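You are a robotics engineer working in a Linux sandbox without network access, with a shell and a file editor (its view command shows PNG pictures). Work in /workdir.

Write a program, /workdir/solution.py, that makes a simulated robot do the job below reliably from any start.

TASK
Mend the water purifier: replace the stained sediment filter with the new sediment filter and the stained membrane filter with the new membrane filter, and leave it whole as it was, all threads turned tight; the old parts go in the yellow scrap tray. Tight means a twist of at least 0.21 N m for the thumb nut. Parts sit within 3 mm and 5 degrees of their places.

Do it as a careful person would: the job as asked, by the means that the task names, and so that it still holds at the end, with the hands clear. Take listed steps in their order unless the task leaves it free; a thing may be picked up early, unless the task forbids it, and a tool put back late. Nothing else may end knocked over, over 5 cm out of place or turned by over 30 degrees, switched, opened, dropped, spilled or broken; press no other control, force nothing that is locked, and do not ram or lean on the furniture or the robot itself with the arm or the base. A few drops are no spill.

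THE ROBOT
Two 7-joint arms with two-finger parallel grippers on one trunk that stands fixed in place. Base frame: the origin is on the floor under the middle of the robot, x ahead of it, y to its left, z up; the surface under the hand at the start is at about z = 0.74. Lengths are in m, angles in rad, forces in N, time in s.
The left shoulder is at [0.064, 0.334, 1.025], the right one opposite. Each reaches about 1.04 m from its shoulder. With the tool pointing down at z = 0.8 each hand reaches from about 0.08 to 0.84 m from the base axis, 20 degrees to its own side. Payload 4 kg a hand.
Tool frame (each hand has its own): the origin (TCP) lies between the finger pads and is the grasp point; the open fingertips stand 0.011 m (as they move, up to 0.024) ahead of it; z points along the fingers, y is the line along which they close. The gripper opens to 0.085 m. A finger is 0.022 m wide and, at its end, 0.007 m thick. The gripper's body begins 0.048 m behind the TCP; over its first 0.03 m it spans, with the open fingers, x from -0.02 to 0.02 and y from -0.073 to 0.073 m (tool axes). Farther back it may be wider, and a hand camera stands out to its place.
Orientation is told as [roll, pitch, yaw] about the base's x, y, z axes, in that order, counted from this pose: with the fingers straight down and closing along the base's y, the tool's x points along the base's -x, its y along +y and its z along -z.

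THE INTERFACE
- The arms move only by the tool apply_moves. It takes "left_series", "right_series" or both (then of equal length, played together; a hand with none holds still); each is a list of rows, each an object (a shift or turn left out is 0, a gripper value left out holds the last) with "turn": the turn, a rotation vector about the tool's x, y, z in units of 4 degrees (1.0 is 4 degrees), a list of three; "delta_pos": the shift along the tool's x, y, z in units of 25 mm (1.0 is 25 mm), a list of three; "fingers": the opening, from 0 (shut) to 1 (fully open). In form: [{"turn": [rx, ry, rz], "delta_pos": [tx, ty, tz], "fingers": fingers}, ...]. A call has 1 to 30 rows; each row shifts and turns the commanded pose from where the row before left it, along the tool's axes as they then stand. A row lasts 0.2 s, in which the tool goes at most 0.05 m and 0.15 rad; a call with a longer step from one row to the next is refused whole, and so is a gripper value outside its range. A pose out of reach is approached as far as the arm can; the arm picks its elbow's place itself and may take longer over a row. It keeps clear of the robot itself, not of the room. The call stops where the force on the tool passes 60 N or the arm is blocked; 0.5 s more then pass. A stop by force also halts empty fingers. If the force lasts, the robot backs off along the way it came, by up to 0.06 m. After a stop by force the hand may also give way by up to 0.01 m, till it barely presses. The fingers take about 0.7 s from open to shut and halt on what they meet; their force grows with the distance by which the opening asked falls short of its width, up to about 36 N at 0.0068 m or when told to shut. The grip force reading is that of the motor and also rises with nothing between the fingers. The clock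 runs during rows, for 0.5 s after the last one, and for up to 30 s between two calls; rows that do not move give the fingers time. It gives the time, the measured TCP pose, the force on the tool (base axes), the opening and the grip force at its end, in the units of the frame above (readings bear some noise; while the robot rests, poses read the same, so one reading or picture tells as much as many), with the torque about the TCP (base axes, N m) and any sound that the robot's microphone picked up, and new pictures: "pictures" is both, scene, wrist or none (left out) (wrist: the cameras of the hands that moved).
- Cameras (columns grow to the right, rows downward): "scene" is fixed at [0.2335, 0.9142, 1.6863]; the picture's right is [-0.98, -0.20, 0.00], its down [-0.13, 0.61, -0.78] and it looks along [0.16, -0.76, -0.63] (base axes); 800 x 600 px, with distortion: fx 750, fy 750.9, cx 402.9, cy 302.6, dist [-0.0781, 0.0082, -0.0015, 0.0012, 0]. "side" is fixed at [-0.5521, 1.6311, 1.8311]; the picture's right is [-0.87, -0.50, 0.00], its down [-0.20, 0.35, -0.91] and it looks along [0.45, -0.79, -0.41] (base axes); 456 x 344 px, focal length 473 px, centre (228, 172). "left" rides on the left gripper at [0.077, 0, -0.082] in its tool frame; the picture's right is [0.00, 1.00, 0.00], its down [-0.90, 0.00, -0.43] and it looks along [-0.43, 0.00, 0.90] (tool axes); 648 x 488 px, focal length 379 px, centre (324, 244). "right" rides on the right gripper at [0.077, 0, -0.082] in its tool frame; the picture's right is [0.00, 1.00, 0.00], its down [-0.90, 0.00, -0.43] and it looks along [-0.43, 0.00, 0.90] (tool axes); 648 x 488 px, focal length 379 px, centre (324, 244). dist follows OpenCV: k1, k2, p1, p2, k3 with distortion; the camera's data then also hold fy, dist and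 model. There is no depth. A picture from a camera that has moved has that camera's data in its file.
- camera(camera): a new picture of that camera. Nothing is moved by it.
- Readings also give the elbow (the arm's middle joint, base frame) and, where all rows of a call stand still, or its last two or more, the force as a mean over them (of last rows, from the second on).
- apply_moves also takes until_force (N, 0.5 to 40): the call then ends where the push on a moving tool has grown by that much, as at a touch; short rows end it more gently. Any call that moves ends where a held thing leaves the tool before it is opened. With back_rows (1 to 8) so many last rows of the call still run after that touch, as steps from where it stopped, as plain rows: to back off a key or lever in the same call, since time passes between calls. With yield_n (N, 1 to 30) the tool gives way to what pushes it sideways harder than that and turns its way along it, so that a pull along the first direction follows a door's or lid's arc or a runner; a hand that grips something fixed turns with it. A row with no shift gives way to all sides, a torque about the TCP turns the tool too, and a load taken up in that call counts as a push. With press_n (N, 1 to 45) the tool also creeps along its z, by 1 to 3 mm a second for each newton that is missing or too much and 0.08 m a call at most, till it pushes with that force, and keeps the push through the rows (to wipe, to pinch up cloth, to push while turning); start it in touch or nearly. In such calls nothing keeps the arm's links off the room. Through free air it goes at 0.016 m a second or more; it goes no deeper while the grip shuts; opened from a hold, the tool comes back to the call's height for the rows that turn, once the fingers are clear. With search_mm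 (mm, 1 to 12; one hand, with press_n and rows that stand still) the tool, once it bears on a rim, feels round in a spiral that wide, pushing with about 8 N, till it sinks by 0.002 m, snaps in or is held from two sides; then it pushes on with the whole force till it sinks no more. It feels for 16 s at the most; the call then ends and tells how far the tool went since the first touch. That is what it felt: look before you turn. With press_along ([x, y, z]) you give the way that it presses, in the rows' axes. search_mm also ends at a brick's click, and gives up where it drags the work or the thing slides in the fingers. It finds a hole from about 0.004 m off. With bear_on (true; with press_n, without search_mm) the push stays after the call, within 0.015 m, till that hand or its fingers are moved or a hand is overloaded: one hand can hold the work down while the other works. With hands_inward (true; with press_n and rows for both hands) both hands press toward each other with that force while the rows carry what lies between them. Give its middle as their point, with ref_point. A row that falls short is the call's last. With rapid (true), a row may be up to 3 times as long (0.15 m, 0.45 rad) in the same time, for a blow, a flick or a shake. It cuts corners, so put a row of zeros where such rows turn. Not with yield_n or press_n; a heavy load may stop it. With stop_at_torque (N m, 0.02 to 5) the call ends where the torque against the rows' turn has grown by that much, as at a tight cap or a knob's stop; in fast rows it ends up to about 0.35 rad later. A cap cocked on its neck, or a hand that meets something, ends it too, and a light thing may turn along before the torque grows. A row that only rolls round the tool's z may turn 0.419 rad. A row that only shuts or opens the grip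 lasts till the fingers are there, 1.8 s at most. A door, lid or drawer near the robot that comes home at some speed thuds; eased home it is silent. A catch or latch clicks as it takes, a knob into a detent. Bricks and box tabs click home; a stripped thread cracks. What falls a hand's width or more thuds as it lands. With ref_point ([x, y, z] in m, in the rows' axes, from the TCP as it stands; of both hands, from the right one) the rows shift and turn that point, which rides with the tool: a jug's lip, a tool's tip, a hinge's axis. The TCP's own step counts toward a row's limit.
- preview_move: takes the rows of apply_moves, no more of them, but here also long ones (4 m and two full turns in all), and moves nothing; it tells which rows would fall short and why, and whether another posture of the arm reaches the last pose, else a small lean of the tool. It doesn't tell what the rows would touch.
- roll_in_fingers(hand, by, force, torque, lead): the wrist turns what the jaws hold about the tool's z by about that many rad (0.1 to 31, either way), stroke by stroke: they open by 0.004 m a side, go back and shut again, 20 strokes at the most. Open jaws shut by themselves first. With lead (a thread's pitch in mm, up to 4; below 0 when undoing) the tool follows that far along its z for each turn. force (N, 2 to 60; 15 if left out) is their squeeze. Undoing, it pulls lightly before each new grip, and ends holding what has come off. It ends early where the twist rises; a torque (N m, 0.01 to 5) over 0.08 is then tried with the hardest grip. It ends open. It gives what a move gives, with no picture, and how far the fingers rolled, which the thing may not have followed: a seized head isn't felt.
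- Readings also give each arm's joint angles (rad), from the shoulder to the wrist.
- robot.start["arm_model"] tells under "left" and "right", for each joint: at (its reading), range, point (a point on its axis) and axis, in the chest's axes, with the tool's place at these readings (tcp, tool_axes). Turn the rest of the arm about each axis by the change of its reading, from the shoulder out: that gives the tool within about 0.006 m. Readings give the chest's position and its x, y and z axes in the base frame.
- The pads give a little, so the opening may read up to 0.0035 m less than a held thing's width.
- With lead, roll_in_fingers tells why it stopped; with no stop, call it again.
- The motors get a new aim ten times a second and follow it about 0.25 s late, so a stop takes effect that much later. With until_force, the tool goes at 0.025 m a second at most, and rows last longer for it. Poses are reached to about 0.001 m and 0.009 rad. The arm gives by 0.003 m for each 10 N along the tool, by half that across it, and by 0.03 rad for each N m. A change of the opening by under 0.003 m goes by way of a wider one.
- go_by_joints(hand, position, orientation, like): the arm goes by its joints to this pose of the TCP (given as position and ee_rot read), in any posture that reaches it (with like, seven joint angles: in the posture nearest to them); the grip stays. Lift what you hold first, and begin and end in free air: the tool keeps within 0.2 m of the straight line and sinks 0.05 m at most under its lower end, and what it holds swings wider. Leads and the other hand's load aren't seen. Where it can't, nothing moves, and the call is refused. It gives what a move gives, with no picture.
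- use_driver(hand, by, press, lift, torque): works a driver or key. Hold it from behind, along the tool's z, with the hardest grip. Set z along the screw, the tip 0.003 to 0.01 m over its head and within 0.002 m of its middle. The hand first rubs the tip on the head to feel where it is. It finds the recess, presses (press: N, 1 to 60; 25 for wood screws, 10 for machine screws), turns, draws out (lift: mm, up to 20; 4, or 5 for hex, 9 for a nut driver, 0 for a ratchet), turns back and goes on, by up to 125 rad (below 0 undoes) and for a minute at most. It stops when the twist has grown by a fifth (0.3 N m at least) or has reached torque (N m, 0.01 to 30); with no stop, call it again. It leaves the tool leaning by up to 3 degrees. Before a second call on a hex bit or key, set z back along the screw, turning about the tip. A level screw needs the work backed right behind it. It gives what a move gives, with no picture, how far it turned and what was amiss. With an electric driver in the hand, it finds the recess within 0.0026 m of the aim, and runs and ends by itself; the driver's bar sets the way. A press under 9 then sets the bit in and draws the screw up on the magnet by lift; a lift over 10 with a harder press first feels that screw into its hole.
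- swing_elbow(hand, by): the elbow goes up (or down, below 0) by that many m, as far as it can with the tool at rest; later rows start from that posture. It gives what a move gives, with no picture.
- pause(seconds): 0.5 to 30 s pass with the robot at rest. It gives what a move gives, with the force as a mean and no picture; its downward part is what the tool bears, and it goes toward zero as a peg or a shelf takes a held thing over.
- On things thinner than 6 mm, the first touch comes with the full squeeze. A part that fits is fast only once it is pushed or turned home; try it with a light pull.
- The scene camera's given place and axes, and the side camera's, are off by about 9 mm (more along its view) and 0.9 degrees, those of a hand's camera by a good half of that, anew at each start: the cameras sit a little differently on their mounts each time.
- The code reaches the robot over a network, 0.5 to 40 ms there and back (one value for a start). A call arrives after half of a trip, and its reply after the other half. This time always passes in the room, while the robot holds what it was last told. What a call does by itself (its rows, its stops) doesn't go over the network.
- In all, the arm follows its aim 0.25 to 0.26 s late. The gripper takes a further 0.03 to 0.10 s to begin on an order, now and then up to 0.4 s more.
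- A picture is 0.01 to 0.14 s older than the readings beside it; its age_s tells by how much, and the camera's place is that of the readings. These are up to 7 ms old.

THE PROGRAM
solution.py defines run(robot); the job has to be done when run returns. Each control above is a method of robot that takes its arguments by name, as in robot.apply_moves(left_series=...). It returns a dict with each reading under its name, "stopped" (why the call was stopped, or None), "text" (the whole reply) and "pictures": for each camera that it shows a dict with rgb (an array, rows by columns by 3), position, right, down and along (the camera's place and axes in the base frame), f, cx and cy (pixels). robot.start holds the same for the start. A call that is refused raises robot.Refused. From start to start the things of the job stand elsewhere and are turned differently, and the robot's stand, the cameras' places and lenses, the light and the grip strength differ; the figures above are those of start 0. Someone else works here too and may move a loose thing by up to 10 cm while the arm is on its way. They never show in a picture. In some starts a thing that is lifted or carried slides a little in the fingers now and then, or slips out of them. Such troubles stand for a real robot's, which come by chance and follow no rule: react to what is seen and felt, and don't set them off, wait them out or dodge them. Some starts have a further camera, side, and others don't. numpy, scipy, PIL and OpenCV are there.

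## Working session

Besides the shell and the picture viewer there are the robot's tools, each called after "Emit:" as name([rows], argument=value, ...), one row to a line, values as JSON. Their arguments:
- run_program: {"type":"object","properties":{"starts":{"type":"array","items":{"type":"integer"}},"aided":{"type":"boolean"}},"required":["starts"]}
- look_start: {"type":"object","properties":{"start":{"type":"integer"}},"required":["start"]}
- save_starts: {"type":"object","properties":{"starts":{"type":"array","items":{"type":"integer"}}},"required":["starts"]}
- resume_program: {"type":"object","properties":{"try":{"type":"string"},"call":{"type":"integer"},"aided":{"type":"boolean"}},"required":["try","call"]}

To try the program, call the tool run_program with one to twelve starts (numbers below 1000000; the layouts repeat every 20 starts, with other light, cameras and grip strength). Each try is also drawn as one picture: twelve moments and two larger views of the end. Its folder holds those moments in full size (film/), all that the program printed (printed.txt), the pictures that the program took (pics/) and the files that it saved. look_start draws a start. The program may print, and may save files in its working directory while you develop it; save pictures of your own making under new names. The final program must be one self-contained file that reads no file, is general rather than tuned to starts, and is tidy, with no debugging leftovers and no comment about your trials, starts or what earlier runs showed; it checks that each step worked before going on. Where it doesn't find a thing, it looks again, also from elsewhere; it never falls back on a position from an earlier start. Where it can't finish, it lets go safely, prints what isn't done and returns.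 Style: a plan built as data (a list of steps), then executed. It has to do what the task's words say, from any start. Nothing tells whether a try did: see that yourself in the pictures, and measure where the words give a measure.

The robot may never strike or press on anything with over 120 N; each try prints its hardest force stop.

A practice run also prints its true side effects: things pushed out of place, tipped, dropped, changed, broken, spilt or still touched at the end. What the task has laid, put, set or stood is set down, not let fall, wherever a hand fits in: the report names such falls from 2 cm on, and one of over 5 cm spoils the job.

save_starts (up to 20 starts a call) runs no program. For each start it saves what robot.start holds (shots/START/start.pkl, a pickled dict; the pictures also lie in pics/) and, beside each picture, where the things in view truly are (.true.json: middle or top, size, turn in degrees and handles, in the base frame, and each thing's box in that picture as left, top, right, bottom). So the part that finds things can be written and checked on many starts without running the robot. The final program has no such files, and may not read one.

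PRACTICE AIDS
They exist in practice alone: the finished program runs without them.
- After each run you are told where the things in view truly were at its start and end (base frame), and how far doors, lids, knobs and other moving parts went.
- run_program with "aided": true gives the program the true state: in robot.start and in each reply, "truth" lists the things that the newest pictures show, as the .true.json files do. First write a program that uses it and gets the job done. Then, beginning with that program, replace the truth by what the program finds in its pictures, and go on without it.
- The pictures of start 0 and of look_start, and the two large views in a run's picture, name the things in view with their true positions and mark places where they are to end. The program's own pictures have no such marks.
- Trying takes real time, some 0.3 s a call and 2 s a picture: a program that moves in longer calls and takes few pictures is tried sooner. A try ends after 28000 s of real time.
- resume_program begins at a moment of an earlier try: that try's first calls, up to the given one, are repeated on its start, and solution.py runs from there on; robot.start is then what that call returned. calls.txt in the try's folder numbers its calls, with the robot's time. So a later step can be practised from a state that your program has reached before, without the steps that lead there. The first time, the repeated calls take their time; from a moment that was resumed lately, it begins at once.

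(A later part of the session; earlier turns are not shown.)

```bash
cd /workdir; cat dev/wrap.py; cat dev/build.sh; cat dev/vt.py; ls runs runs/014_start6 dev
```

```text
# ================= practice wrapper (not part of the final program)
import builtins as _b, pickle as _pk, os as _os, time as _time, traceback as _tb
np.set_printoptions(suppress=True, linewidth=250, precision=1)
_S = dict(t=0.0, n=0, truth=None, cpu=0.0)
def log(*a):
    with open('log.txt', 'a') as f: _b.print('%4d %6.1f' % (_S['n'], _S['t']), *a, file=f)
def print(*a):
    log('PRINT', *a); _b.print('%.0f' % _S['t'], *a)
class _Robot:
    def __init__(s, robot): s._r = robot; s.start = robot.start; s.Refused = robot.Refused
    def __getattr__(s, name):
        if name.startswith('_'): raise AttributeError(name)
        def f(**k):
            _S['n'] += 1
            try: r = getattr(s._r, name)(**k)
            except s.Refused as e:
                log('REFUSED', name, k, e); raise
            _S['t'] = r.get('t', _S['t'])
            if name == 'camera': _S['truth'] = r.get('truth'); return r
            if name == 'pause': return r
            a = k.get('hand') or ('left' if 'left_series' in k else 'right')
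            rows = k.get(a + '_series', [])
            what = 'joints' if not rows else 'grip' if 'fingers' in rows[0] else 'rows%d' % len(rows)
            ex = [l[:110] for l in r['text'].split('\n') if not l.startswith(('left_', 'right_', 'chest', 't:', 'hardest', 'stops so far', 'truth')) and 'joints allow' not in l]
            ex = ['FORCE' if 'changed by as much' in l else 'TORQUE' if 'torque grew' in l else l for l in ex]
            log('  ', a[0], what, *[f'{x}={k[x]}' for x in k if x in ('until_force', 'stop_at_torque')], np.array(r[a + '_position']) * 1000, 'rot', r[a + '_ee_rot'], 'F', r[a + '_wrist_force'], 'M', r[a + '_moment'], 'w', r[a + '_gripper_width'], 'elb', np.round(np.array(r[a + '_elbow']) * 100).astype(int), *ex)
            return r
        return f
def _true(thing):
    if not _S['truth'] or thing.local is None: return ''
    name = {'purifier': 'purifier base', 'scrap tray': 'scrap'}.get(thing.name, thing.name.replace('new ', ''))
    name = 'thumb nut' if 'nut' in name else 'link pipe' if 'pipe' in name else name
    top = max(s.top for s in thing.kind.solids); c = transform(thing.pose, np.array([0, 0, top / 2]))
    xs = [x for x in _S['truth'] if x['name'] == name]
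    if not xs: return 'true -'
    x = min(xs, key=lambda x: np.linalg.norm(np.array(x.get('centre', x.get('top'))) - c))
    dy = np.degrees(wrap(heading(thing.pose) - np.radians(x['yaw']), np.pi)) if thing.kind.period else 0
    return f"err {(c - x.get('centre', x.get('top'))) * 1000} {dy:.1f} tilt {x.get('tilt')}"
_fit = fit
def fit(thing, views, scene, *a, **k):
    p = thing.pose; s = _fit(thing, views, scene, *a, **k)
    log('  fit', thing.name, 'sup %.2f' % s, 'moved', (thing.pose - p)[:3, 3] * 1000, 'at', thing.pose[:3, 3] * 1000, '%.1f' % np.degrees(heading(thing.pose)), _true(thing))
    return s
_look = Arm.look
def _dump(job):
    return {t.name: (t.holder.name if t.holder else None, t.local, t.lost) for t in job.bench.things.values()}
def _lookw(self):
    v = _look(self); job = _S['job']
    with open('views.pkl', 'ab') as f:
        _pk.dump(dict(n=_S['n'], arm=self.name, tool=self.pose, opening=self.opening, mount=self.mount, things=_dump(job), truth=_S['truth']), f)
    log('LOOK', self.name, ('held %s %s' % (self.held.name, _true(self.held))) if self.held else '')
    return v
Arm.look = _lookw
_attempt = Job.attempt
def _attemptw(self, step, arguments):
    _S['index'] += 1
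    with open('state%02d.pkl' % _S['index'], 'wb') as f:
        _pk.dump(dict(index=_S['index'], n=_S['n'], t=_S['t'], start={k: _S['start'][k] for k in ('arm_model', 'chest position')}, things=_dump(self), table=self.bench.table and {k: v for k, v in vars(self.bench.table).items()},
                      arms=[dict(mount=a.mount, calibrated=a.calibrated, aim=a.aim, held=a.held and a.held.name) for a in self.arms]), f)
    log('STEP', _S['index'], step.__name__, *arguments, 'cpu %.0f' % _time.process_time())
    return _attempt(self, step, arguments)
Job.attempt = _attemptw
_init = Job.__init__
def _initw(self, robot):
    _init(self, robot); _S['job'] = self; st = _S.get('state')
    if st:
        holders = {**self.bench.things, **{a.name: a for a in self.arms}}
        for name, (h, local, lost) in st['things'].items():
            t = self.bench.things[name]; t.holder, t.local, t.lost = holders.get(h), local, lost
        self.bench.table = Table.__new__(Table); vars(self.bench.table).update(st['table'])
        for a, d in zip(self.arms, st['arms']):
            vars(a).update(d); a.held = self.bench.things.get(d['held'])
Job.__init__ = _initw
_run = run
def run(robot):
    global PLAN
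    robot = _Robot(robot); _S['index'] = -1; plan = PLAN
    if 'arm_model' not in robot.start:
        st = _S['state'] = _pk.load(open(RESUME, 'rb')); robot.start = {**robot.start, **st['start']}
        _S.update(index=st['index'] - 1, n=st['n'], t=st['t']); PLAN = PLAN[st['index']:]
    if STOP: PLAN = PLAN[:STOP - _S['index'] - 1]
    _S['start'] = robot.start
    try: _run(robot)
    except Exception:
        log(_tb.format_exc()); raise
    finally: PLAN = plan
    log('END cpu %.0f' % _time.process_time())
#!/bin/bash
# build.sh [final] | build.sh dev [RESUME state file] [STOP index]
cd /workdir; cat src/*.py > solution.py
if [ "$1" != final ]; then cat dev/wrap.py >> solution.py; echo "RESUME, STOP = '$2', ${3:-0}" >> solution.py; fi
python3 -c "import ast;ast.parse(open('solution.py').read())" && wc -l solution.py
import sys, pickle, glob, time
exec(''.join(open('/workdir/src/'+f).read() for f in ('a_head.py','b_models.py','c_vision.py','d_find.py')))
np.set_printoptions(suppress=True, linewidth=200, precision=1)
class FakeArm:
    def __init__(s): s.mount=np.eye(4); s.held=None
def load(f, arm):
    d=pickle.load(open(f,'rb')); arm.pose=frame(d['p']); arm.pose[:3,:3]=d['R']; arm.opening=d['w']
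    v=View(d['pic'],arm); v.truth=d['truth']; v.rgb=d['pic']['rgb']; return v
def rundir(s): return f'/workdir/runs/{12 if s<10 else 13:03d}_start{s}'
NOM={'purifier base':[0],'stained sediment filter':[-.114],'carbon filter':[-.038],'stained membrane filter':[.038],'polishing filter':[.114],'clamp plate':[0],'link pipe':[-.076,.076],'thumb nut':[-.16,.16]}
def true_purifier(truth):
    b=[x for x in truth if x['name']=='purifier base'][0]; a=np.radians(b['yaw']); u=np.array([np.cos(a),np.sin(a)])
    X,P=[],[]
    for x in truth:
        if x['name'] in NOM:
            s=(np.array(x['centre'][:2])-b['centre'][:2])@u
            X.append(min(NOM[x['name']],key=lambda n:abs(n-s))); P.append(x['centre'][:2])
    k=np.polyfit(X,np.array(P),1)
    return level(*k[1],TABLE,np.arctan2(k[0][1],k[0][0]))
def purifier(pose):
    base=Thing('base',BASE,None,pose); out=[base]
    for c,x in SLOTS.items(): out.append(Thing(c,filter_kind(c,'brown' if c in('orange','blue') else 'white'),base,level(x,0,.03)))
    out.append(Thing('plate',PLATE,base,level(0,0,.155)))
    for s in (-1,1):
        out.append(Thing('nut',NUT,base,level(s*STUD,0,.165))); out.append(Thing('pipe',PIPE,base,level(s*.076,0,.168)))
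    return out
def draw(v, group, scene, sc=2, reach=3):
    im=(255*(v.image/1.15).clip(0,1)**0.8).astype('uint8'); im=cv2.resize(im,None,fx=sc,fy=sc,interpolation=cv2.INTER_CUBIC)
    p,n,st=v.expected_edges(group,scene)
    if len(p):
        px=v.project(p); f,c=v.found_edges(p,n,st,reach)
        for a,b,cc in zip(px,f,c):
            ok=cc>0.5 and np.linalg.norm(a-b)<1.5
            cv2.circle(im,tuple(np.round((a+.5)*sc-.5).astype(int)),1,(0,255,0) if ok else (255,0,0),-1)
    return im
def save(ims,cols,f='/workdir/pics/m1.png'):
    h=max(i.shape[0] for i in ims); w=max(i.shape[1] for i in ims)
    W=np.zeros((h*((len(ims)+cols-1)//cols),w*cols,3),'uint8')
    for k,i in enumerate(ims): W[k//cols*h:k//cols*h+i.shape[0],k%cols*w:k%cols*w+i.shape[1]]=i
    cv2.imwrite(f,W[...,::-1])
def calibrated(s):
    arm=FakeArm(); V=[load(f,arm) for f in sorted(glob.glob(rundir(s)+'/shot_C*.pkl'))]
    T=true_purifier(max((v.truth for v in V),key=len)); S=purifier(T@level(.003,-.003,0,.02))
    sup=fit(S[0],V,S,calibrate=True,reaches=(20,12,6,3,2))
    return arm,V,S,T,sup
def calibrated(s):
    arm=FakeArm(); V=[load(f,arm) for f in sorted(glob.glob(rundir(s)+'/shot_[RC]?.pkl'))]
    T=true_purifier(max((v.truth for v in V),key=len)); S=purifier(T@level(.003,-.003,0,.02))
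    sup=fit(S[0],V,S,calibrate=True,reaches=(20,12,6,3,2))
    return arm,V,S,T,sup
def get_mount(s):
    import os
    f=f'/workdir/dev/mount{s}.pkl'
    if not os.path.exists(f):
        arm,V,S,T,sup=calibrated(s); pickle.dump((arm.mount,S[0].pose),open(f,'wb'))
    m,p=pickle.load(open(f,'rb')); arm=FakeArm(); arm.mount=m; return arm,p
def crop(v,group,scene,c,half=70,sc=5):
    im=draw(v,group,scene,sc); u,w=v.project(np.array(c,float)).astype(int)
    u=np.clip(u,half,648-half); w=np.clip(w,half,488-half)
    return im[(w-half)*sc:(w+half)*sc,(u-half)*sc:(u+half)*sc]
def tr(v,name,near=None):
    c=[x for x in v.truth if x['name']==name]
    if not c: return None
    x=c[0] if near is None else min(c,key=lambda x:np.hypot(*(np.array(x['centre'][:2])-near[:2])))
    return level(*x['centre'][:2],x['foot_top_z'][0],np.radians(x['yaw']))
dev:
base.py
build.sh
e1.py
e10.py
e12.py
e13.py
e2.py
e3.py
e4.py
e5.py
e6.py
e7.py
e8.py
e9.py
kin.py
last.sh
lay.py
mont.py
mount0.pkl
mount1.pkl
mount10.pkl
mount11.pkl
mount12.pkl
mount13.pkl
mount14.pkl
mount15.pkl
mount16.pkl
mount17.pkl
mount18.pkl
mount19.pkl
mount2.pkl
mount3.pkl
mount4.pkl
mount5.pkl
mount6.pkl
mount7.pkl
mount8.pkl
mount9.pkl
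show.py
t1.py
t10.py
t2.py
t3.py
t4.py
t5.py
t6.py
t7.py
t8.py
t9.py
vt.py
wrap.py

runs:
002_start0
003_start0
004_start0
005_start0
006_start0
007_start0
008_start0
009_start12
010_start0
011_start0
012_start0
012_start1
012_start2
012_start3
012_start4
012_start5
012_start6
012_start7
012_start8
012_start9
013_start10
013_start11
013_start12
013_start13
013_start14
013_start15
013_start16
013_start17
013_start18
013_start19
014_start0
014_start3
014_start6

runs/014_start6:
calls.txt
film
film.png
log.txt
pics
printed.txt
solution.py
state00.pkl
state01.pkl
state02.pkl
state03.pkl
state04.pkl
state05.pkl
state06.pkl
state07.pkl
state08.pkl
state09.pkl
state10.pkl
state11.pkl
state12.pkl
state13.pkl
state14.pkl
state15.pkl
state16.pkl
state17.pkl
state18.pkl
state19.pkl
state20.pkl
state21.pkl
views.pkl
```

```bash
cd /workdir; grep -n "STEP" runs/014_start6/log.txt | cut -c1-150; awk '/STEP 15/,/STEP 19/' runs/014_start6/log.txt | cut -c1-200 | head -150
```

```text
1:   0    0.0 STEP 0 survey cpu 1
34:  27   46.2 STEP 1 lay_aside first pipe cpu 23
55:  48  100.1 STEP 2 lay_aside second pipe cpu 26
79:  69  130.0 STEP 3 unscrew first nut cpu 28
153: 140  261.5 STEP 4 lay_aside first nut cpu 30
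168: 150  282.3 STEP 5 unscrew second nut cpu 31
241: 220  411.9 STEP 6 lay_aside second nut cpu 32
251: 230  433.0 STEP 7 lay_aside clamp plate cpu 33
279: 252  463.8 STEP 8 scrap stained sediment filter cpu 36
314: 275  502.0 STEP 9 put_in new sediment filter cpu 38
369: 302  545.0 STEP 10 scrap stained membrane filter cpu 41
397: 322  577.8 STEP 11 put_in new membrane filter cpu 43
503: 386  701.6 STEP 12 put_in clamp plate cpu 49
602: 454  811.5 STEP 13 screw_on second nut cpu 56
664: 508  913.0 STEP 14 screw_on first nut cpu 59
720: 562 1013.2 STEP 15 tighten first nut 0.1 cpu 60
752: 593 1074.8 STEP 16 tighten second nut 0.3 cpu 61
865: 700 1201.5 STEP 17 tighten first nut 0.3 cpu 64
880: 714 1216.6 STEP 18 tighten second nut 0.3 cpu 65
904: 735 1239.1 STEP 19 put_in second pipe cpu 67
936: 762 1277.1 STEP 20 put_in first pipe cpu 69
964: 788 1312.7 STEP 21 withdraw cpu 71
 562 1013.2 STEP 15 tighten first nut 0.1 cpu 60
 563 1017.1    r joints [485.  -41.  987.7] rot [0.0, -0.004, -1.314] F [-0.6, 0.0, 0.3] M [0.04, 0.02, 0.02] w 0.044 elb [ 21 -16 138] head pan, tilt: [-0.269, 0.916]
 564 1017.8    r grip [485.  -41.  987.7] rot [0.002, -0.004, -1.313] F [0.9, 0.8, -0.3] M [-0.02, -0.03, 0.04] w 0.044 elb [ 21 -16 138] head pan, tilt: [-0.269, 0.916]
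 566 1018.8 LOOK right 
 566 1018.8   fit purifier sup 0.80 moved [0.4 0.1 0. ] at [ 570.5 -176.5  740. ] -57.8 err [ 0.5 -0.5 -0. ] 0.2 tilt 0
 567 1020.0    r rows2 [485.6 -41.3 973.3] rot [0.0, -0.004, -1.314] F [0.4, 0.5, -0.2] M [-0.02, -0.02, 0.02] w 0.044 elb [ 21 -16 138] head pan, tilt: [-0.269, 0.916]
 569 1021.0 LOOK right 
 569 1021.0   fit purifier sup 0.75 moved [ 0.  -0.1 -0. ] at [ 570.5 -176.6  740. ] -57.7 err [ 0.5 -0.6 -0. ] 0.3 tilt 0
 570 1022.1    r rows1 [485.6 -41.1 973.7] rot [0.0, -0.004, -1.313] F [-0.3, -0.2, 0.3] M [0.0, -0.03, -0.02] w 0.044 elb [ 21 -16 138] head pan, tilt: [-0.269, 0.916]
 571 1024.4    r rows9 until_force=5 [484.7 -41.7 934.3] rot [0.0, -0.004, -1.314] F [0.3, 0.0, -0.2] M [0.01, 0.03, -0.01] w 0.044 elb [ 22 -15 137] head pan, tilt: [-0.269, 0.916]
 572 1025.5    r grip [484.9 -41.6 934.5] rot [0.002, -0.005, -1.306] F [-0.9, -0.5, 0.5] M [0.02, -0.03, 0.01] w 0.0288 elb [ 22 -15 137] head pan, tilt: [-0.269, 0.916]
 573 1029.2    r rows16 stop_at_torque=0.1 [484.  -40.4 934. ] rot [-0.003, -0.006, 2.581] F [-4.6, -0.1, 0.9] M [0.05, -0.07, 0.01] w 0.0281 elb [ 18  -6 132] head pan, tilt: [-0.269, 0.916]
 574 1030.6    r grip [484.  -40.4 934. ] rot [-0.005, -0.005, 2.576] F [-0.5, -0.7, -1.0] M [0.03, 0.0, 0.0] w 0.0441 elb [ 18  -6 132] head pan, tilt: [-0.269, 0.916]
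 575 1033.7    r rows9 [485.9 -41.8 933.8] rot [-0.002, -0.002, -0.099] F [-0.3, -0.1, -0.5] M [0.01, -0.01, 0.03] w 0.0441 elb [ 42 -35 124] head pan, tilt: [-0.269, 0.916]
 576 1034.6    r grip [485.3 -40.5 934. ] rot [-0.003, -0.002, -0.098] F [-1.5, 2.0, -0.3] M [-0.12, 0.0, -0.02] w 0.0302 elb [ 42 -35 123] head pan, tilt: [-0.269, 0.916]
 577 1039.9    r rows24 stop_at_torque=0.1 [483.8 -40.4 933.1] rot [-0.003, -0.007, 2.585] F [-2.9, 1.5, 0.3] M [-0.03, -0.01, -0.01] w 0.0302 elb [ 32 -29 136] head pan, tilt: [-0.269, 0.916]
 578 1040.8    r grip [485.1 -41.4 934.1] rot [-0.002, -0.002, 2.581] F [0.1, 0.6, 1.4] M [-0.02, 0.0, 0.03] w 0.0436 elb [ 32 -29 135] head pan, tilt: [-0.269, 0.916]
 579 1044.7    r rows9 [485.6 -41.  933.6] rot [0.0, 0.0, -0.096] F [0.7, 0.4, -0.1] M [-0.02, 0.01, 0.0] w 0.0436 elb [ 43 -35 123] head pan, tilt: [-0.269, 0.916]
 580 1045.8    r grip [485.8 -40.8 933.5] rot [0.002, 0.0, -0.096] F [0.2, 0.9, -0.5] M [-0.11, -0.11, -0.01] w 0.0289 elb [ 43 -35 123] head pan, tilt: [-0.269, 0.916]
 581 1051.1    r rows24 stop_at_torque=0.1 [483.4 -40.  932.8] rot [0.005, -0.002, 2.587] F [-2.5, 2.1, 0.3] M [-0.08, 0.01, 0.03] w 0.0277 elb [ 33 -29 135] head pan, tilt: [-0.269, 0.916]
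 582 1052.1    r grip [485.2 -41.1 933.4] rot [-0.003, -0.004, 2.585] F [0.3, -0.3, -0.1] M [0.04, -0.02, -0.02] w 0.0439 elb [ 33 -29 134] head pan, tilt: [-0.269, 0.916]
 583 1055.9    r rows9 [485.2 -41.2 933.9] rot [0.003, 0.004, -0.096] F [-0.3, 0.2, -0.4] M [0.02, 0.02, 0.02] w 0.0439 elb [ 43 -35 122] head pan, tilt: [-0.269, 0.916]
 584 1057.0    r grip [485.5 -40.9 935.1] rot [0.003, 0.004, -0.096] F [1.2, 1.2, -0.1] M [-0.01, 0.0, 0.0] w 0.0296 elb [ 43 -35 122] head pan, tilt: [-0.269, 0.916]
 585 1063.1    r rows24 stop_at_torque=0.1 [484.  -40.2 934.3] rot [0.002, -0.003, 2.585] F [-2.5, 2.0, 1.8] M [0.03, 0.17, 0.05] w 0.0296 elb [ 33 -30 134] head pan, tilt: [-0.269, 0.916]
 586 1064.0    r grip [485.5 -41.7 934.2] rot [0.0, 0.003, 2.583] F [-0.1, -0.7, -0.2] M [0.0, 0.02, 0.01] w 0.0449 elb [ 33 -30 135] head pan, tilt: [-0.269, 0.916]
 587 1067.8    r rows9 [485.  -41.3 934.5] rot [0.005, 0.004, -0.089] F [-0.4, 0.1, -0.3] M [0.02, 0.02, -0.02] w 0.0449 elb [ 43 -35 122] head pan, tilt: [-0.269, 0.916]
 588 1069.0    r grip [484.6 -40.7 934.6] rot [-0.002, 0.003, -0.096] F [0.6, 2.2, 0.8] M [-0.04, -0.01, 0.01] w 0.0294 elb [ 43 -35 122] head pan, tilt: [-0.269, 0.916]
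 589 1071.3    r rows24 stop_at_torque=0.1 [485.  -41.2 934.5] rot [-0.002, 0.002, -0.714] F [-0.1, -0.4, 1.0] M [0.02, 0.08, -0.21] w 0.0275 elb [ 42 -35 124] head pan, tilt: [-0.269, 0.916] TORQUE
 590 1072.0    r rows1 [485.  -41.2 934.5] rot [-0.002, 0.003, -0.751] F [-0.6, 1.4, -0.5] M [-0.17, 0.0, 0.03] w 0.0275 elb [ 42 -35 125] head pan, tilt: [-0.269, 0.916]
 591 1072.8    r rows1 [485.  -41.2 934.5] rot [0.0, 0.002, -0.782] F [-0.5, -1.6, 1.0] M [0.09, 0.03, 0.14] w 0.0275 elb [ 42 -35 125] head pan, tilt: [-0.269, 0.916]
 592 1073.7    r grip [485.1 -40.8 934.5] rot [0.0, 0.004, -0.792] F [0.3, 0.1, 0.1] M [0.0, 0.02, 0.03] w 0.0442 elb [ 42 -35 125] head pan, tilt: [-0.269, 0.916]
 593 1074.8    r rows3 [486.  -41.  987.6] rot [0.0, 0.004, -0.792] F [-0.3, 0.1, -0.3] M [0.01, 0.01, 0.04] w 0.0442 elb [ 40 -35 127] head pan, tilt: [-0.269, 0.916]
 593 1074.8 STEP 16 tighten second nut 0.3 cpu 61
 594 1081.8    r joints [ 528.7 -108.5  987.3] rot [0.0, 0.002, -0.665] F [0.7, 0.5, -0.7] M [-0.02, 0.05, 0.01] w 0.0442 elb [ 23 -18 138] head pan, tilt: [-0.269, 0.916]
 595 1083.0    r joints [ 571.4 -176.3  987.6] rot [-0.002, 0.0, -0.766] F [0.6, -0.5, -0.1] M [-0.01, 0.01, 0.01] w 0.0442 elb [ 27 -21 137] head pan, tilt: [-0.269, 0.916]
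 596 1084.8    r joints [ 656.5 -312.2  988. ] rot [0.0, 0.002, -0.787] F [-0.7, 0.2, 0.9] M [-0.02, 0.0, 0.03] w 0.0442 elb [ 36 -22 130] head pan, tilt: [-0.269, 0.916]
 597 1085.5    r grip [ 656.5 -311.8  988. ] rot [-0.002, 0.0, -0.787] F [0.7, -0.1, 0.3] M [0.02, 0.02, 0.03] w 0.0442 elb [ 36 -22 130] head pan, tilt: [-0.269, 0.916]
 599 1086.5 LOOK right 
 599 1086.5   fit purifier sup 0.62 moved [0.2 1.  0. ] at [ 570.7 -175.6  740. ] -57.8 err [ 0.7  0.4 -0. ] 0.2 tilt 0
 599 1086.5   fit scrap tray sup 0.57 moved [-0.5  0.1 -0. ] at [ 536.  -460.2  740. ] 84.1 err [ 1.  -1.2 18.5] 0.1 tilt None
 600 1088.3    r rows2 [ 655.4 -310.3  973.5] rot [-0.002, 0.0, -0.786] F [-0.6, -0.1, 0.2] M [-0.04, 0.03, 0.01] w 0.0442 elb [ 36 -21 130] head pan, tilt: [-0.269, 0.916]
 602 1089.3 LOOK right 
 602 1089.3   fit purifier sup 0.48 moved [-1.  -0.4  0. ] at [ 569.7 -176.   740. ] -57.4 err [-0.3  0.  -0. ] 0.6 tilt 0
 602 1089.3   fit scrap tray sup 0.61 moved [-0.2 -0.2 -0. ] at [ 535.7 -460.4  740. ] 84.0 err [ 0.7 -1.4 18.5] -0.0 tilt None
 603 1090.7    r rows1 [ 655.4 -310.4  973.7] rot [-0.002, 0.0, -0.787] F [-0.2, -0.6, 0.1] M [-0.01, 0.01, 0.01] w 0.0442 elb [ 36 -21 130] head pan, tilt: [-0.269, 0.916]
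 604 1093.2    r rows9 until_force=5 [ 656.1 -310.2  933.8] rot [-0.002, 0.0, -0.786] F [0.5, 0.4, 0.3] M [0.01, -0.03, 0.0] w 0.0442 elb [ 36 -21 129] head pan, tilt: [-0.269, 0.916]
 605 1094.6    r grip [ 655.1 -311.3  934.2] rot [-0.005, 0.0, -0.787] F [-2.4, -0.6, 0.8] M [-0.03, 0.04, -0.01] w 0.0296 elb [ 36 -21 129] head pan, tilt: [-0.269, 0.916]
 606 1100.3    r rows24 stop_at_torque=0.1 [ 655.2 -311.6  933.5] rot [-0.003, 0.0, 2.009] F [-2.4, -4.1, 0.3] M [0.06, -0.01, 0.01] w 0.0296 elb [ 39 -15 121] head pan, tilt: [-0.269, 0.916]
 607 1102.0    r grip [ 655.2 -311.5  933.7] rot [-0.005, 0.0, 2.007] F [0.4, -0.1, 0.0] M [0.0, -0.01, 0.04] w 0.0445 elb [ 39 -15 121] head pan, tilt: [-0.269, 0.916]
 608 1105.2    r rows9 [ 656.  -310.7  934.8] rot [0.005, -0.002, -0.667] F [-0.1, 0.7, -0.5] M [-0.02, 0.02, 0.0] w 0.0445 elb [ 39 -47 125] head pan, tilt: [-0.269, 0.916]
 609 1106.3    r grip [ 654.9 -311.6  934.2] rot [0.0, -0.004, -0.673] F [-2.7, -2.1, 0.8] M [0.0, 0.01, 0.02] w 0.0289 elb [ 38 -47 125] head pan, tilt: [-0.269, 0.916]
 610 1111.6    r rows24 stop_at_torque=0.1 [ 654.9 -311.7  933.5] rot [-0.002, -0.004, 2.011] F [0.0, -2.8, 0.3] M [0.02, -0.04, 0.05] w 0.0282 elb [ 36 -39 132] head pan, tilt: [-0.269, 0.916]
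 611 1112.5    r grip [ 655.3 -310.5  934.9] rot [-0.002, -0.004, 2.011] F [-0.1, -0.7, -0.2] M [-0.05, 0.0, 0.01] w 0.0444 elb [ 36 -38 132] head pan, tilt: [-0.269, 0.916]
 612 1116.4    r rows9 [ 656.4 -310.4  934.9] rot [0.005, -0.002, -0.665] F [0.3, 0.8, 0.6] M [-0.07, 0.03, -0.03] w 0.0444 elb [ 39 -48 124] head pan, tilt: [-0.269, 0.916]
 613 1117.5    r grip [ 655.5 -311.8  934.3] rot [-0.002, 0.0, -0.667] F [-2.7, -2.1, 0.1] M [-0.02, 0.04, 0.04] w 0.0299 elb [ 39 -48 124] head pan, tilt: [-0.269, 0.916]
 614 1123.9    r rows24 stop_at_torque=0.1 [ 654.6 -311.3  934.1] rot [0.0, -0.004, 2.808] F [-0.1, -0.5, -0.7] M [-0.02, 0.04, -0.01] w 0.0299 elb [ 37 -42 130] head pan, tilt: [-0.269, 0.916] TORQUE
 615 1124.8    r grip [ 654.6 -311.2  934. ] rot [0.0, -0.003, 2.813] F [0.1, -0.2, 0.1] M [-0.01, -0.03, 0.0] w 0.0436 elb [ 37 -42 130] head pan, tilt: [-0.269, 0.916]
 616 1128.0    r rows8 [ 654.7 -310.9  934.2] rot [-0.003, 0.003, -0.662] F [0.4, -0.3, 0.1] M [0.01, 0.03, 0.01] w 0.0436 elb [ 39 -48 124] head pan, tilt: [-0.269, 0.916]
 617 1129.1    r grip [ 654.4 -310.9  934.1] rot [-0.004, 0.003, -0.665] F [1.0, 0.2, -0.4] M [-0.22, 0.11, -0.02] w 0.028 elb [ 39 -48 124] head pan, tilt: [-0.269, 0.916]
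 618 1130.6    r rows1 [ 654.4 -310.9  934.1] rot [-0.003, 0.004, -0.703] F [-0.3, 1.9, -0.4] M [0.12, -0.09, 0.01] w 0.028 elb [ 39 -48 124] head pan, tilt: [-0.269, 0.916]
 619 1131.3    r rows1 [ 654.5 -310.9  934.1] rot [-0.005, 0.003, -0.747] F [0.1, 1.6, -3.8] M [-0.04, 0.0, 0.08] w 0.028 elb [ 39 -48 124] head pan, tilt: [-0.269, 0.916]
 620 1132.0    r rows1 [ 654.5 -310.8  934.1] rot [-0.005, 0.004, -0.787] F [-0.1, 0.8, -2.6] M [-0.12, -0.05, 0.08] w 0.028 elb [ 39 -48 124] head pan, tilt: [-0.269, 0.916]
 621 1132.7    r rows1 [ 654.5 -310.8  934.1] rot [-0.005, 0.003, -0.82] F [-0.4, -0.1, -0.5] M [0.05, -0.03, 0.02] w 0.028 elb [ 39 -48 124] head pan, tilt: [-0.269, 0.916]
 622 1133.4    r rows1 [ 654.6 -310.8  934.1] rot [-0.005, 0.003, -0.866] F [0.5, 1.5, -0.8] M [-0.09, -0.03, 0.08] w 0.028 elb [ 39 -48 124] head pan, tilt: [-0.269, 0.916]
 623 1134.1    r rows1 [ 654.6 -310.8  934.1] rot [-0.007, 0.004, -0.904] F [0.1, 2.0, -0.8] M [0.03, -0.02, 0.04] w 0.028 elb [ 39 -48 124] head pan, tilt: [-0.269, 0.916]
 624 1134.8    r rows1 [ 654.4 -310.7  933.8] rot [-0.007, 0.004, -0.942] F [1.3, 2.8, -0.5] M [0.02, -0.05, 0.05] w 0.028 elb [ 39 -48 124] head pan, tilt: [-0.269, 0.916]
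 625 1135.5    r rows1 [ 654.4 -310.7  933.8] rot [-0.007, 0.004, -0.981] F [0.9, 2.8, -0.3] M [-0.12, 0.04, 0.05] w 0.028 elb [ 39 -47 124] head pan, tilt: [-0.269, 0.916]
 626 1136.2    r rows1 [ 654.5 -310.7  933.7] rot [-0.007, 0.004, -1.023] F [2.0, 3.3, 0.7] M [-0.01, 0.03, 0.03] w 0.028 elb [ 39 -48 124] head pan, tilt: [-0.269, 0.916]
 627 1136.9    r rows1 [ 654.5 -310.7  933.7] rot [-0.009, 0.003, -1.061] F [2.0, 3.9, 0.4] M [-0.03, 0.01, 0.05] w 0.028 elb [ 39 -47 124] head pan, tilt: [-0.269, 0.916]
 628 1137.7    r rows1 [ 654.6 -310.7  933.7] rot [-0.008, 0.003, -1.103] F [2.5, 3.4, -0.2] M [0.07, -0.02, 0.04] w 0.028 elb [ 39 -47 125] head pan, tilt: [-0.269, 0.916]
 629 1138.3    r rows1 [ 654.5 -310.6  933.7] rot [-0.007, 0.0, -1.145] F [2.5, 2.4, 0.0] M [-0.05, 0.24, 0.08] w 0.028 elb [ 38 -47 124] head pan, tilt: [-0.269, 0.916]
 630 1139.1    r rows1 [ 654.6 -310.6  933.7] rot [-0.009, 0.0, -1.18] F [0.6, 1.6, -1.4] M [0.04, 0.02, 0.02] w 0.028 elb [ 39 -47 125] head pan, tilt: [-0.269, 0.916]
 631 1139.8    r rows1 [ 654.6 -310.6  933.7] rot [-0.009, 0.0, -1.223] F [1.2, 0.2, -0.6] M [0.12, -0.01, 0.1] w 0.028 elb [ 39 -47 125] head pan, tilt: [-0.269, 0.916]
 632 1140.5    r rows1 [ 654.6 -310.6  933.7] rot [-0.007, 0.0, -1.266] F [1.3, 2.1, -0.1] M [0.02, -0.09, 0.09] w 0.028 elb [ 39 -47 125] head pan, tilt: [-0.269, 0.916]
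 633 1141.2    r rows1 [ 654.6 -310.6  933.7] rot [-0.005, -0.002, -1.305] F [4.2, 2.8, -0.1] M [-0.17, 0.15, 0.06] w 0.028 elb [ 39 -47 125] head pan, tilt: [-0.269, 0.916]
 634 1141.9    r rows1 [ 654.6 -310.6  933.7] rot [-0.006, 0.0, -1.34] F [1.5, 2.2, -0.3] M [-0.03, 0.08, 0.09] w 0.028 elb [ 38 -47 125] head pan, tilt: [-0.269, 0.916]
 635 1142.6    r rows1 [ 654.7 -310.6  933.7] rot [-0.007, 0.0, -1.381] F [1.7, 3.0, -0.1] M [-0.06, 0.08, 0.07] w 0.028 elb [ 38 -47 125] head pan, tilt: [-0.269, 0.916]
 636 1143.3    r rows1 [ 654.8 -310.6  933.7] rot [-0.009, 0.0, -1.422] F [1.7, 2.2, -0.2] M [0.01, 0.11, 0.1] w 0.028 elb [ 39 -47 125] head pan, tilt: [-0.269, 0.916]
 637 1144.0    r rows1 [ 654.8 -310.6  933.7] rot [-0.007, 0.0, -1.462] F [2.0, 1.7, 0.1] M [0.02, 0.2, 0.1] w 0.028 elb [ 39 -47 125] head pan, tilt: [-0.269, 0.916]
 638 1144.7    r rows1 [ 654.8 -310.6  933.7] rot [-0.007, 0.0, -1.504] F [3.0, 2.2, 0.4] M [-0.06, 0.05, 0.1] w 0.028 elb [ 39 -47 126] head pan, tilt: [-0.269, 0.916]
 639 1145.4    r rows1 [ 654.9 -310.7  933.7] rot [-0.009, 0.0, -1.544] F [1.3, 2.1, 0.3] M [-0.04, 0.06, 0.1] w 0.028 elb [ 39 -47 126] head pan, tilt: [-0.269, 0.916]
 640 1146.1    r rows1 [ 654.9 -310.7  933.7] rot [-0.007, 0.0, -1.583] F [2.6, 1.9, 0.1] M [0.0, 0.23, 0.11] w 0.028 elb [ 38 -46 126] head pan, tilt: [-0.269, 0.916]
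 641 1146.8    r rows1 [ 654.9 -310.7  933.7] rot [-0.009, 0.0, -1.623] F [3.7, 1.7, 0.0] M [-0.02, -0.06, 0.11] w 0.028 elb [ 39 -47 126] head pan, tilt: [-0.269, 0.916]
 642 1147.5    r rows1 [ 654.9 -310.7  933.7] rot [-0.009, 0.0, -1.661] F [4.6, 1.4, 0.0] M [-0.01, 0.11, 0.04] w 0.028 elb [ 38 -46 126] head pan, tilt: [-0.269, 0.916]
 643 1148.2    r rows1 [ 654.9 -310.7  933.7] rot [-0.007, 0.0, -1.7] F [2.7, 1.3, 0.4] M [-0.03, 0.12, 0.1] w 0.028 elb [ 38 -46 126] head pan, tilt: [-0.269, 0.916]
 644 1149.0    r rows1 [ 655.2 -310.8  933.8] rot [-0.007, 0.0, -1.744] F [4.1, 1.2, -0.2] M [0.03, 0.31, 0.1] w 0.028 elb [ 38 -46 126] head pan, tilt: [-0.269, 0.916]
 645 1149.7    r rows1 [ 655.2 -310.9  933.8] rot [-0.009, 0.0, -1.782] F [4.6, 2.7, 0.0] M [-0.05, 0.12, 0.09] w 0.028 elb [ 38 -46 126] head pan, tilt: [-0.269, 0.916]
 646 1150.4    r rows1 [ 655.2 -310.9  933.8] rot [-0.007, 0.002, -1.822] F [1.5, 2.7, -0.3] M [-0.03, 0.06, 0.08] w 0.028 elb [ 38 -46 126] head pan, tilt: [-0.269, 0.916]
 647 1151.2    r rows1 [ 655.3 -310.9  933.8] rot [-0.009, 0.002, -1.862] F [4.9, 2.7, -0.5] M [0.0, 0.17, 0.08] w 0.028 elb [ 38 -46 126] head pan, tilt: [-0.269, 0.916]
 648 1151.8    r rows1 [ 655.3 -311.   933.8] rot [-0.009, 0.003, -1.899] F [4.4, 2.6, -0.3] M [0.07, 0.04, 0.07] w 0.0277 elb [ 38 -46 127] head pan, tilt: [-0.269, 0.916]
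 649 1152.6    r rows1 [ 655.3 -311.   933.8] rot [-0.007, 0.003, -1.939] F [4.5, 3.2, -0.8] M [-0.04, 0.05, 0.13] w 0.0277 elb [ 38 -46 126] head pan, tilt: [-0.269, 0.916]
 650 1153.3    r rows1 [ 655.3 -311.   933.8] rot [-0.007, 0.002, -1.981] F [4.3, 1.4, -0.1] M [0.25, -0.03, 0.06] w 0.0277 elb [ 38 -46 127] head pan, tilt: [-0.269, 0.916]
 651 1154.0    r rows1 [ 655.3 -311.   933.8] rot [-0.005, 0.002, -2.025] F [4.1, 2.8, -0.2] M [0.18, 0.0, 0.14] w 0.0277 elb [ 38 -46 126] head pan, tilt: [-0.269, 0.916]
 652 1154.7    r rows1 [ 655.3 -311.   933.8] rot [-0.005, 0.002, -2.06] F [5.0, 2.8, 0.3] M [-0.06, 0.08, 0.15] w 0.0277 elb [ 38 -46 127] head pan, tilt: [-0.269, 0.916]
 653 1155.4    r rows1 [ 655.3 -311.   933.8] rot [-0.005, 0.0, -2.104] F [3.5, 2.2, -1.0] M [0.15, -0.06, 0.1] w 0.0277 elb [ 38 -46 127] head pan, tilt: [-0.269, 0.916]
 654 1156.1    r rows1 [ 655.3 -311.1  933.8] rot [-0.007, 0.0, -2.138] F [4.8, 1.1, 0.2] M [-0.01, 0.03, 0.08] w 0.0277 elb [ 38 -46 127] head pan, tilt: [-0.269, 0.916]
 655 1156.8    r rows1 [ 655.4 -311.1  933.8] rot [-0.009, 0.002, -2.182] F [2.8, 0.4, -0.1] M [0.06, 0.07, 0.08] w 0.0277 elb [ 38 -45 127] head pan, tilt: [-0.269, 0.916]
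 656 1157.5    r rows1 [ 655.4 -311.1  933.8] rot [-0.009, 0.0, -2.223] F [4.0, 2.4, -0.2] M [-0.07, 0.0, 0.17] w 0.0277 elb [ 38 -45 127] head pan, tilt: [-0.269, 0.916]
 657 1158.2    r rows1 [ 655.5 -311.1  933.8] rot [-0.009, -0.002, -2.26] F [4.1, 1.6, 0.5] M [0.05, 0.06, 0.15] w 0.0277 elb [ 38 -46 127] head pan, tilt: [-0.269, 0.916]
 658 1158.9    r rows1 [ 655.4 -311.2  933.8] rot [-0.007, 0.0, -2.302] F [3.8, 2.4, -0.5] M [0.19, -0.02, 0.08] w 0.0277 elb [ 38 -45 127] head pan, tilt: [-0.269, 0.916]
 659 1159.6    r rows1 [ 655.4 -311.2  933.8] rot [-0.005, 0.0, -2.337] F [4.5, 2.8, -0.7] M [0.19, 0.03, 0.11] w 0.0277 elb [ 38 -45 127] head pan, tilt: [-0.269, 0.916]
 660 1160.3    r rows1 [ 655.4 -311.2  933.8] rot [-0.007, 0.0, -2.379] F [3.9, 2.0, -1.0] M [-0.04, 0.04, 0.08] w 0.0277 elb [ 38 -45 127] head pan, tilt: [-0.269, 0.916]
 661 1161.0    r rows1 [ 655.5 -311.2  933.8] rot [-0.007, 0.0, -2.423] F [3.8, 1.7, 0.2] M [0.16, -0.14, 0.1] w 0.0277 elb [ 37 -45 127] head pan, tilt: [-0.269, 0.916]
 662 1161.8    r rows1 [ 655.5 -311.2  933.8] rot [-0.005, -0.002, -2.465] F [3.9, 1.5, -1.0] M [0.27, 0.1, 0.05] w 0.0277 elb [ 38 -45 128] head pan, tilt: [-0.269, 0.916]
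 663 1162.5    r rows1 [ 655.5 -311.3  933.8] rot [-0.005, 0.0, -2.497] F [6.1, 3.6, -2.3] M [0.08, 0.04, 0.11] w 0.0277 elb [ 38 -45 127] head pan, tilt: [-0.269, 0.916]
 664 1163.2    r rows1 [ 655.5 -311.3  933.7] rot [-0.005, 0.0, -2.543] F [4.6, 1.9, -0.5] M [0.28, 0.14, 0.06] w 0.0277 elb [ 37 -45 128] head pan, tilt: [-0.269, 0.916]
 665 1163.9    r rows1 [ 655.5 -311.3  933.7] rot [-0.005, 0.0, -2.583] F [3.9, 2.6, -1.2] M [0.15, -0.13, 0.09] w 0.0277 elb [ 37 -45 128] head pan, tilt: [-0.269, 0.916]
 666 1164.6    r rows1 [ 655.5 -311.3  933.7] rot [-0.005, 0.0, -2.623] F [4.2, 2.3, -0.3] M [0.24, -0.08, 0.17] w 0.0277 elb [ 37 -45 128] head pan, tilt: [-0.269, 0.916]
 667 1165.3    r rows1 [ 655.5 -311.3  933.7] rot [-0.004, 0.0, -2.661] F [2.6, 1.6, 0.7] M [0.15, 0.03, 0.15] w 0.0277 elb [ 38 -45 128] head pan, tilt: [-0.269, 0.916]
 668 1166.0    r rows1 [ 655.6 -311.4  933.6] rot [-0.003, 0.0, -2.704] F [3.6, 2.2, -0.9] M [-0.02, 0.01, 0.1] w 0.0277 elb [ 37 -44 128] head pan, tilt: [-0.269, 0.916]
 669 1166.7    r rows1 [ 655.6 -311.4  933.6] rot [-0.003, 0.0, -2.74] F [3.8, 1.7, -0.4] M [0.26, 0.03, 0.17] w 0.0277 elb [ 37 -44 128] head pan, tilt: [-0.269, 0.916]
 670 1167.4    r rows1 [ 655.6 -311.4  933.6] rot [-0.004, 0.0, -2.78] F [4.1, 1.1, 0.6] M [0.12, -0.01, 0.15] w 0.0277 elb [ 37 -44 128] head pan, tilt: [-0.269, 0.916]
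 671 1168.1    r rows1 [ 655.6 -311.5  933.6] rot [-0.003, 0.0, -2.82] F [5.0, 2.1, -1.1] M [0.22, -0.03, 0.15] w 0.0277 elb [ 37 -44 128] head pan, tilt: [-0.269, 0.916]
 672 1168.8    r rows1 [ 655.6 -311.5  933.6] rot [-0.004, 0.0, -2.859] F [4.3, 1.6, 0.0] M [0.28, -0.03, 0.12] w 0.0277 elb [ 37 -44 129] head pan, tilt: [-0.269, 0.916]
 673 1169.5    r rows1 [ 655.6 -311.5  933.6] rot [-0.004, 0.0, -2.901] F [3.5, 0.1, -0.1] M [0.29, -0.01, 0.14] w 0.0277 elb [ 37 -44 129] head pan, tilt: [-0.269, 0.916]
 674 1170.2    r rows1 [ 655.6 -311.5  933.6] rot [-0.004, 0.0, -2.937] F [3.3, 1.7, -0.5] M [0.27, -0.15, 0.16] w 0.0277 elb [ 37 -44 128] head pan, tilt: [-0.269, 0.916]
 675 1170.9    r rows1 [ 655.6 -311.6  933.6] rot [-0.003, 0.0, -2.977] F [4.5, 0.8, 0.8] M [0.21, 0.08, 0.06] w 0.0277 elb [ 37 -44 129] head pan, tilt: [-0.269, 0.916]
 676 1171.6    r rows1 [ 655.6 -311.6  933.6] rot [-0.002, 0.0, -3.023] F [3.0, 1.2, 0.1] M [-0.04, -0.06, 0.17] w 0.0277 elb [ 37 -44 129] head pan, tilt: [-0.269, 0.916]
 677 1172.3    r rows1 [ 655.6 -311.6  933.6] rot [-0.003, 0.002, -3.058] F [3.4, -0.3, 0.0] M [0.18, -0.01, 0.07] w 0.0277 elb [ 37 -44 129] head pan, tilt: [-0.269, 0.916]
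 677 1172.3 PRINT tighten: the second nut does not get tight
 678 1174.0    r grip [ 654.7 -311.3  933.5] rot [-0.004, 0.0, -3.067] F [0.7, 0.3, -0.4] M [0.0, -0.03, 0.01] w 0.0437 elb [ 37 -44 129] head pan, tilt: [-0.269, 0.916]
 679 1175.1    r rows3 [ 653.4 -311.9  988.9] rot [0.0, -0.002, -3.066] F [-0.6, -0.9, -0.4] M [0.11, -0.01, 0.0] w 0.0437 elb [ 36 -43 130] head pan, tilt: [-0.269, 0.916]
 680 1184.4    r joints [ 655.7 -310.8  988.1] rot [-0.002, -0.004, -0.787] F [0.0, -0.4, 0.9] M [0.02, -0.03, 0.01] w 0.0437 elb [ 36 -22 130] head pan, tilt: [-0.269, 0.916]
 681 1185.1    r grip [ 655.7 -310.8  988. ] rot [-0.002, -0.004, -0.787] F [0.8, 0.1, 0.2] M [0.02, -0.01, 0.03] w 0.0437 elb [ 36 -22 130] head pan, tilt: [-0.269, 0.916]
 683 1186.1 LOOK right 
 683 1186.1   fit purifier sup 0.52 moved [-0.2 -0.2  0. ] at [ 569.5 -176.2  740. ] -57.7 err [-0.5 -0.2 -0. ] 0.3 tilt 0
 683 1186.1   fit scrap tray sup 0.55 moved [ 0.   0.2 -0. ] at [ 535.7 -460.1  740. ] 84.0 err [ 0.7 -1.1 18.5] -0.0 tilt None
 684 1187.4    r rows2 [ 654.9 -311.6  971. ] rot [-0.002, -0.004, -0.787] F [0.1, 0.1, -0.7] M [-0.01, -0.01, -0.01] w 0.0437 elb [ 36 -21 130] head pan, tilt: [-0.269, 0.916]
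 686 1188.4 LOOK right 
 686 1188.4   fit purifier sup 0.48 moved [-0.3  0.3  0. ] at [ 569.1 -175.9  740. ] -57.7 err [-0.9  0.1 -0. ] 0.3 tilt 0
 686 1188.4   fit scrap tray sup 0.65 moved [ 0.2 -0.5 -0. ] at [ 535.9 -460.6  740. ] 84.0 err [ 0.9 -1.6 18.5] -0.0 tilt None
 687 1189.5    r rows1 [ 654.9 -312.   971.6] rot [-0.002, -0.004, -0.787] F [-0.8, 0.8, -0.6] M [0.01, -0.02, 0.01] w 0.0437 elb [ 36 -21 130] head pan, tilt: [-0.269, 0.916]
 688 1191.8    r rows9 until_force=5 [ 653.9 -311.1  931.4] rot [-0.002, -0.004, -0.787] F [-0.4, 0.2, -0.3] M [0.01, 0.04, 0.01] w 0.0437 elb [ 36 -21 129] head pan, tilt: [-0.269, 0.916]
 689 1192.9    r grip [ 654.5 -310.6  931.4] rot [0.0, -0.004, -0.784] F [2.7, 1.1, 0.5] M [-0.08, 0.08, 0.08] w 0.0282 elb [ 36 -21 129] head pan, tilt: [-0.269, 0.916]
 690 1193.8    r rows24 stop_at_torque=0.1 [ 654.6 -310.6  931.5] rot [0.0, -0.003, -0.855] F [-0.3, 0.4, 0.3] M [0.15, -0.41, -0.08] w 0.028 elb [ 36 -20 129] head pan, tilt: [-0.269, 0.916] TORQUE
 691 1194.5    r rows1 [ 654.6 -310.6  931.4] rot [0.0, -0.004, -0.886] F [0.0, 1.4, 1.8] M [-0.05, 0.09, 0.1] w 0.028 elb [ 36 -20 129] head pan, tilt: [-0.269, 0.916]
 692 1195.2    r rows1 [ 654.6 -310.5  931.4] rot [0.002, -0.004, -0.925] F [1.3, 1.2, 0.0] M [-0.09, 0.47, 0.22] w 0.028 elb [ 36 -20 129] head pan, tilt: [-0.269, 0.916]
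 693 1195.9    r rows1 [ 654.7 -310.5  931.4] rot [0.0, -0.002, -0.965] F [-1.6, 0.4, 1.1] M [0.12, -0.45, 0.09] w 0.028 elb [ 36 -20 129] head pan, tilt: [-0.269, 0.916]
 694 1196.6    r rows1 [ 654.7 -310.5  931.4] rot [0.0, -0.002, -1.009] F [-1.0, 0.7, 1.4] M [0.0, 0.17, 0.26] w 0.028 elb [ 36 -20 129] head pan, tilt: [-0.269, 0.916]
 695 1197.3    r rows1 [ 654.8 -310.5  931.4] rot [0.0, -0.002, -1.044] F [0.4, -0.9, 0.0] M [0.04, -0.32, 0.13] w 0.028 elb [ 36 -20 129] head pan, tilt: [-0.269, 0.916]
 696 1198.0    r rows1 [ 654.8 -310.4  931.4] rot [0.0, -0.002, -1.085] F [-1.3, 1.8, 2.0] M [-0.05, -0.23, 0.18] w 0.028 elb [ 36 -20 129] head pan, tilt: [-0.269, 0.916]
 697 1198.7    r rows1 [ 654.8 -310.4  931.4] rot [0.0, -0.002, -1.126] F [2.2, -0.5, -0.2] M [0.06, 0.41, 0.22] w 0.028 elb [ 37 -20 128] head pan, tilt: [-0.269, 0.916]
 698 1199.4    r rows1 [ 654.9 -310.4  931.3] rot [-0.002, -0.002, -1.141] F [-0.9, -1.5, -0.4] M [-0.1, -0.16, 0.92] w 0.028 elb [ 37 -20 128] head pan, tilt: [-0.269, 0.916]
 699 1200.3    r grip [ 654.9 -310.3  931.5] rot [0.0, -0.002, -1.176] F [0.3, 0.5, -0.1] M [0.01, 0.04, -0.03] w 0.0442 elb [ 36 -20 129] head pan, tilt: [-0.269, 0.916]
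 700 1201.5    r rows3 [ 654.7 -310.3  989. ] rot [0.0, -0.002, -1.176] F [0.2, 0.7, 0.1] M [-0.04, 0.02, 0.02] w 0.0442 elb [ 36 -21 130] head pan, tilt: [-0.269, 0.916]
 700 1201.5 STEP 17 tighten first nut 0.3 cpu 64
 701 1204.8    r joints [483.4 -40.2 988.3] rot [0.0, 0.0, -1.309] F [-0.4, 0.3, -0.5] M [-0.01, -0.02, 0.02] w 0.0442 elb [ 21 -16 138] head pan, tilt: [-0.269, 0.916]
 702 1205.5    r grip [483.6 -40.4 988.4] rot [-0.002, 0.002, -1.309] F [0.5, -0.3, 0.5] M [-0.02, 0.0, 0.01] w 0.0442 elb [ 21 -16 138] head pan, tilt: [-0.269, 0.916]
 704 1206.5 LOOK right 
 704 1206.5   fit purifier sup 0.71 moved [ 1.3 -0.7  0. ] at [ 570.5 -176.6  740. ] -57.6 err [ 0.5 -0.6 -0. ] 0.4 tilt 0
```

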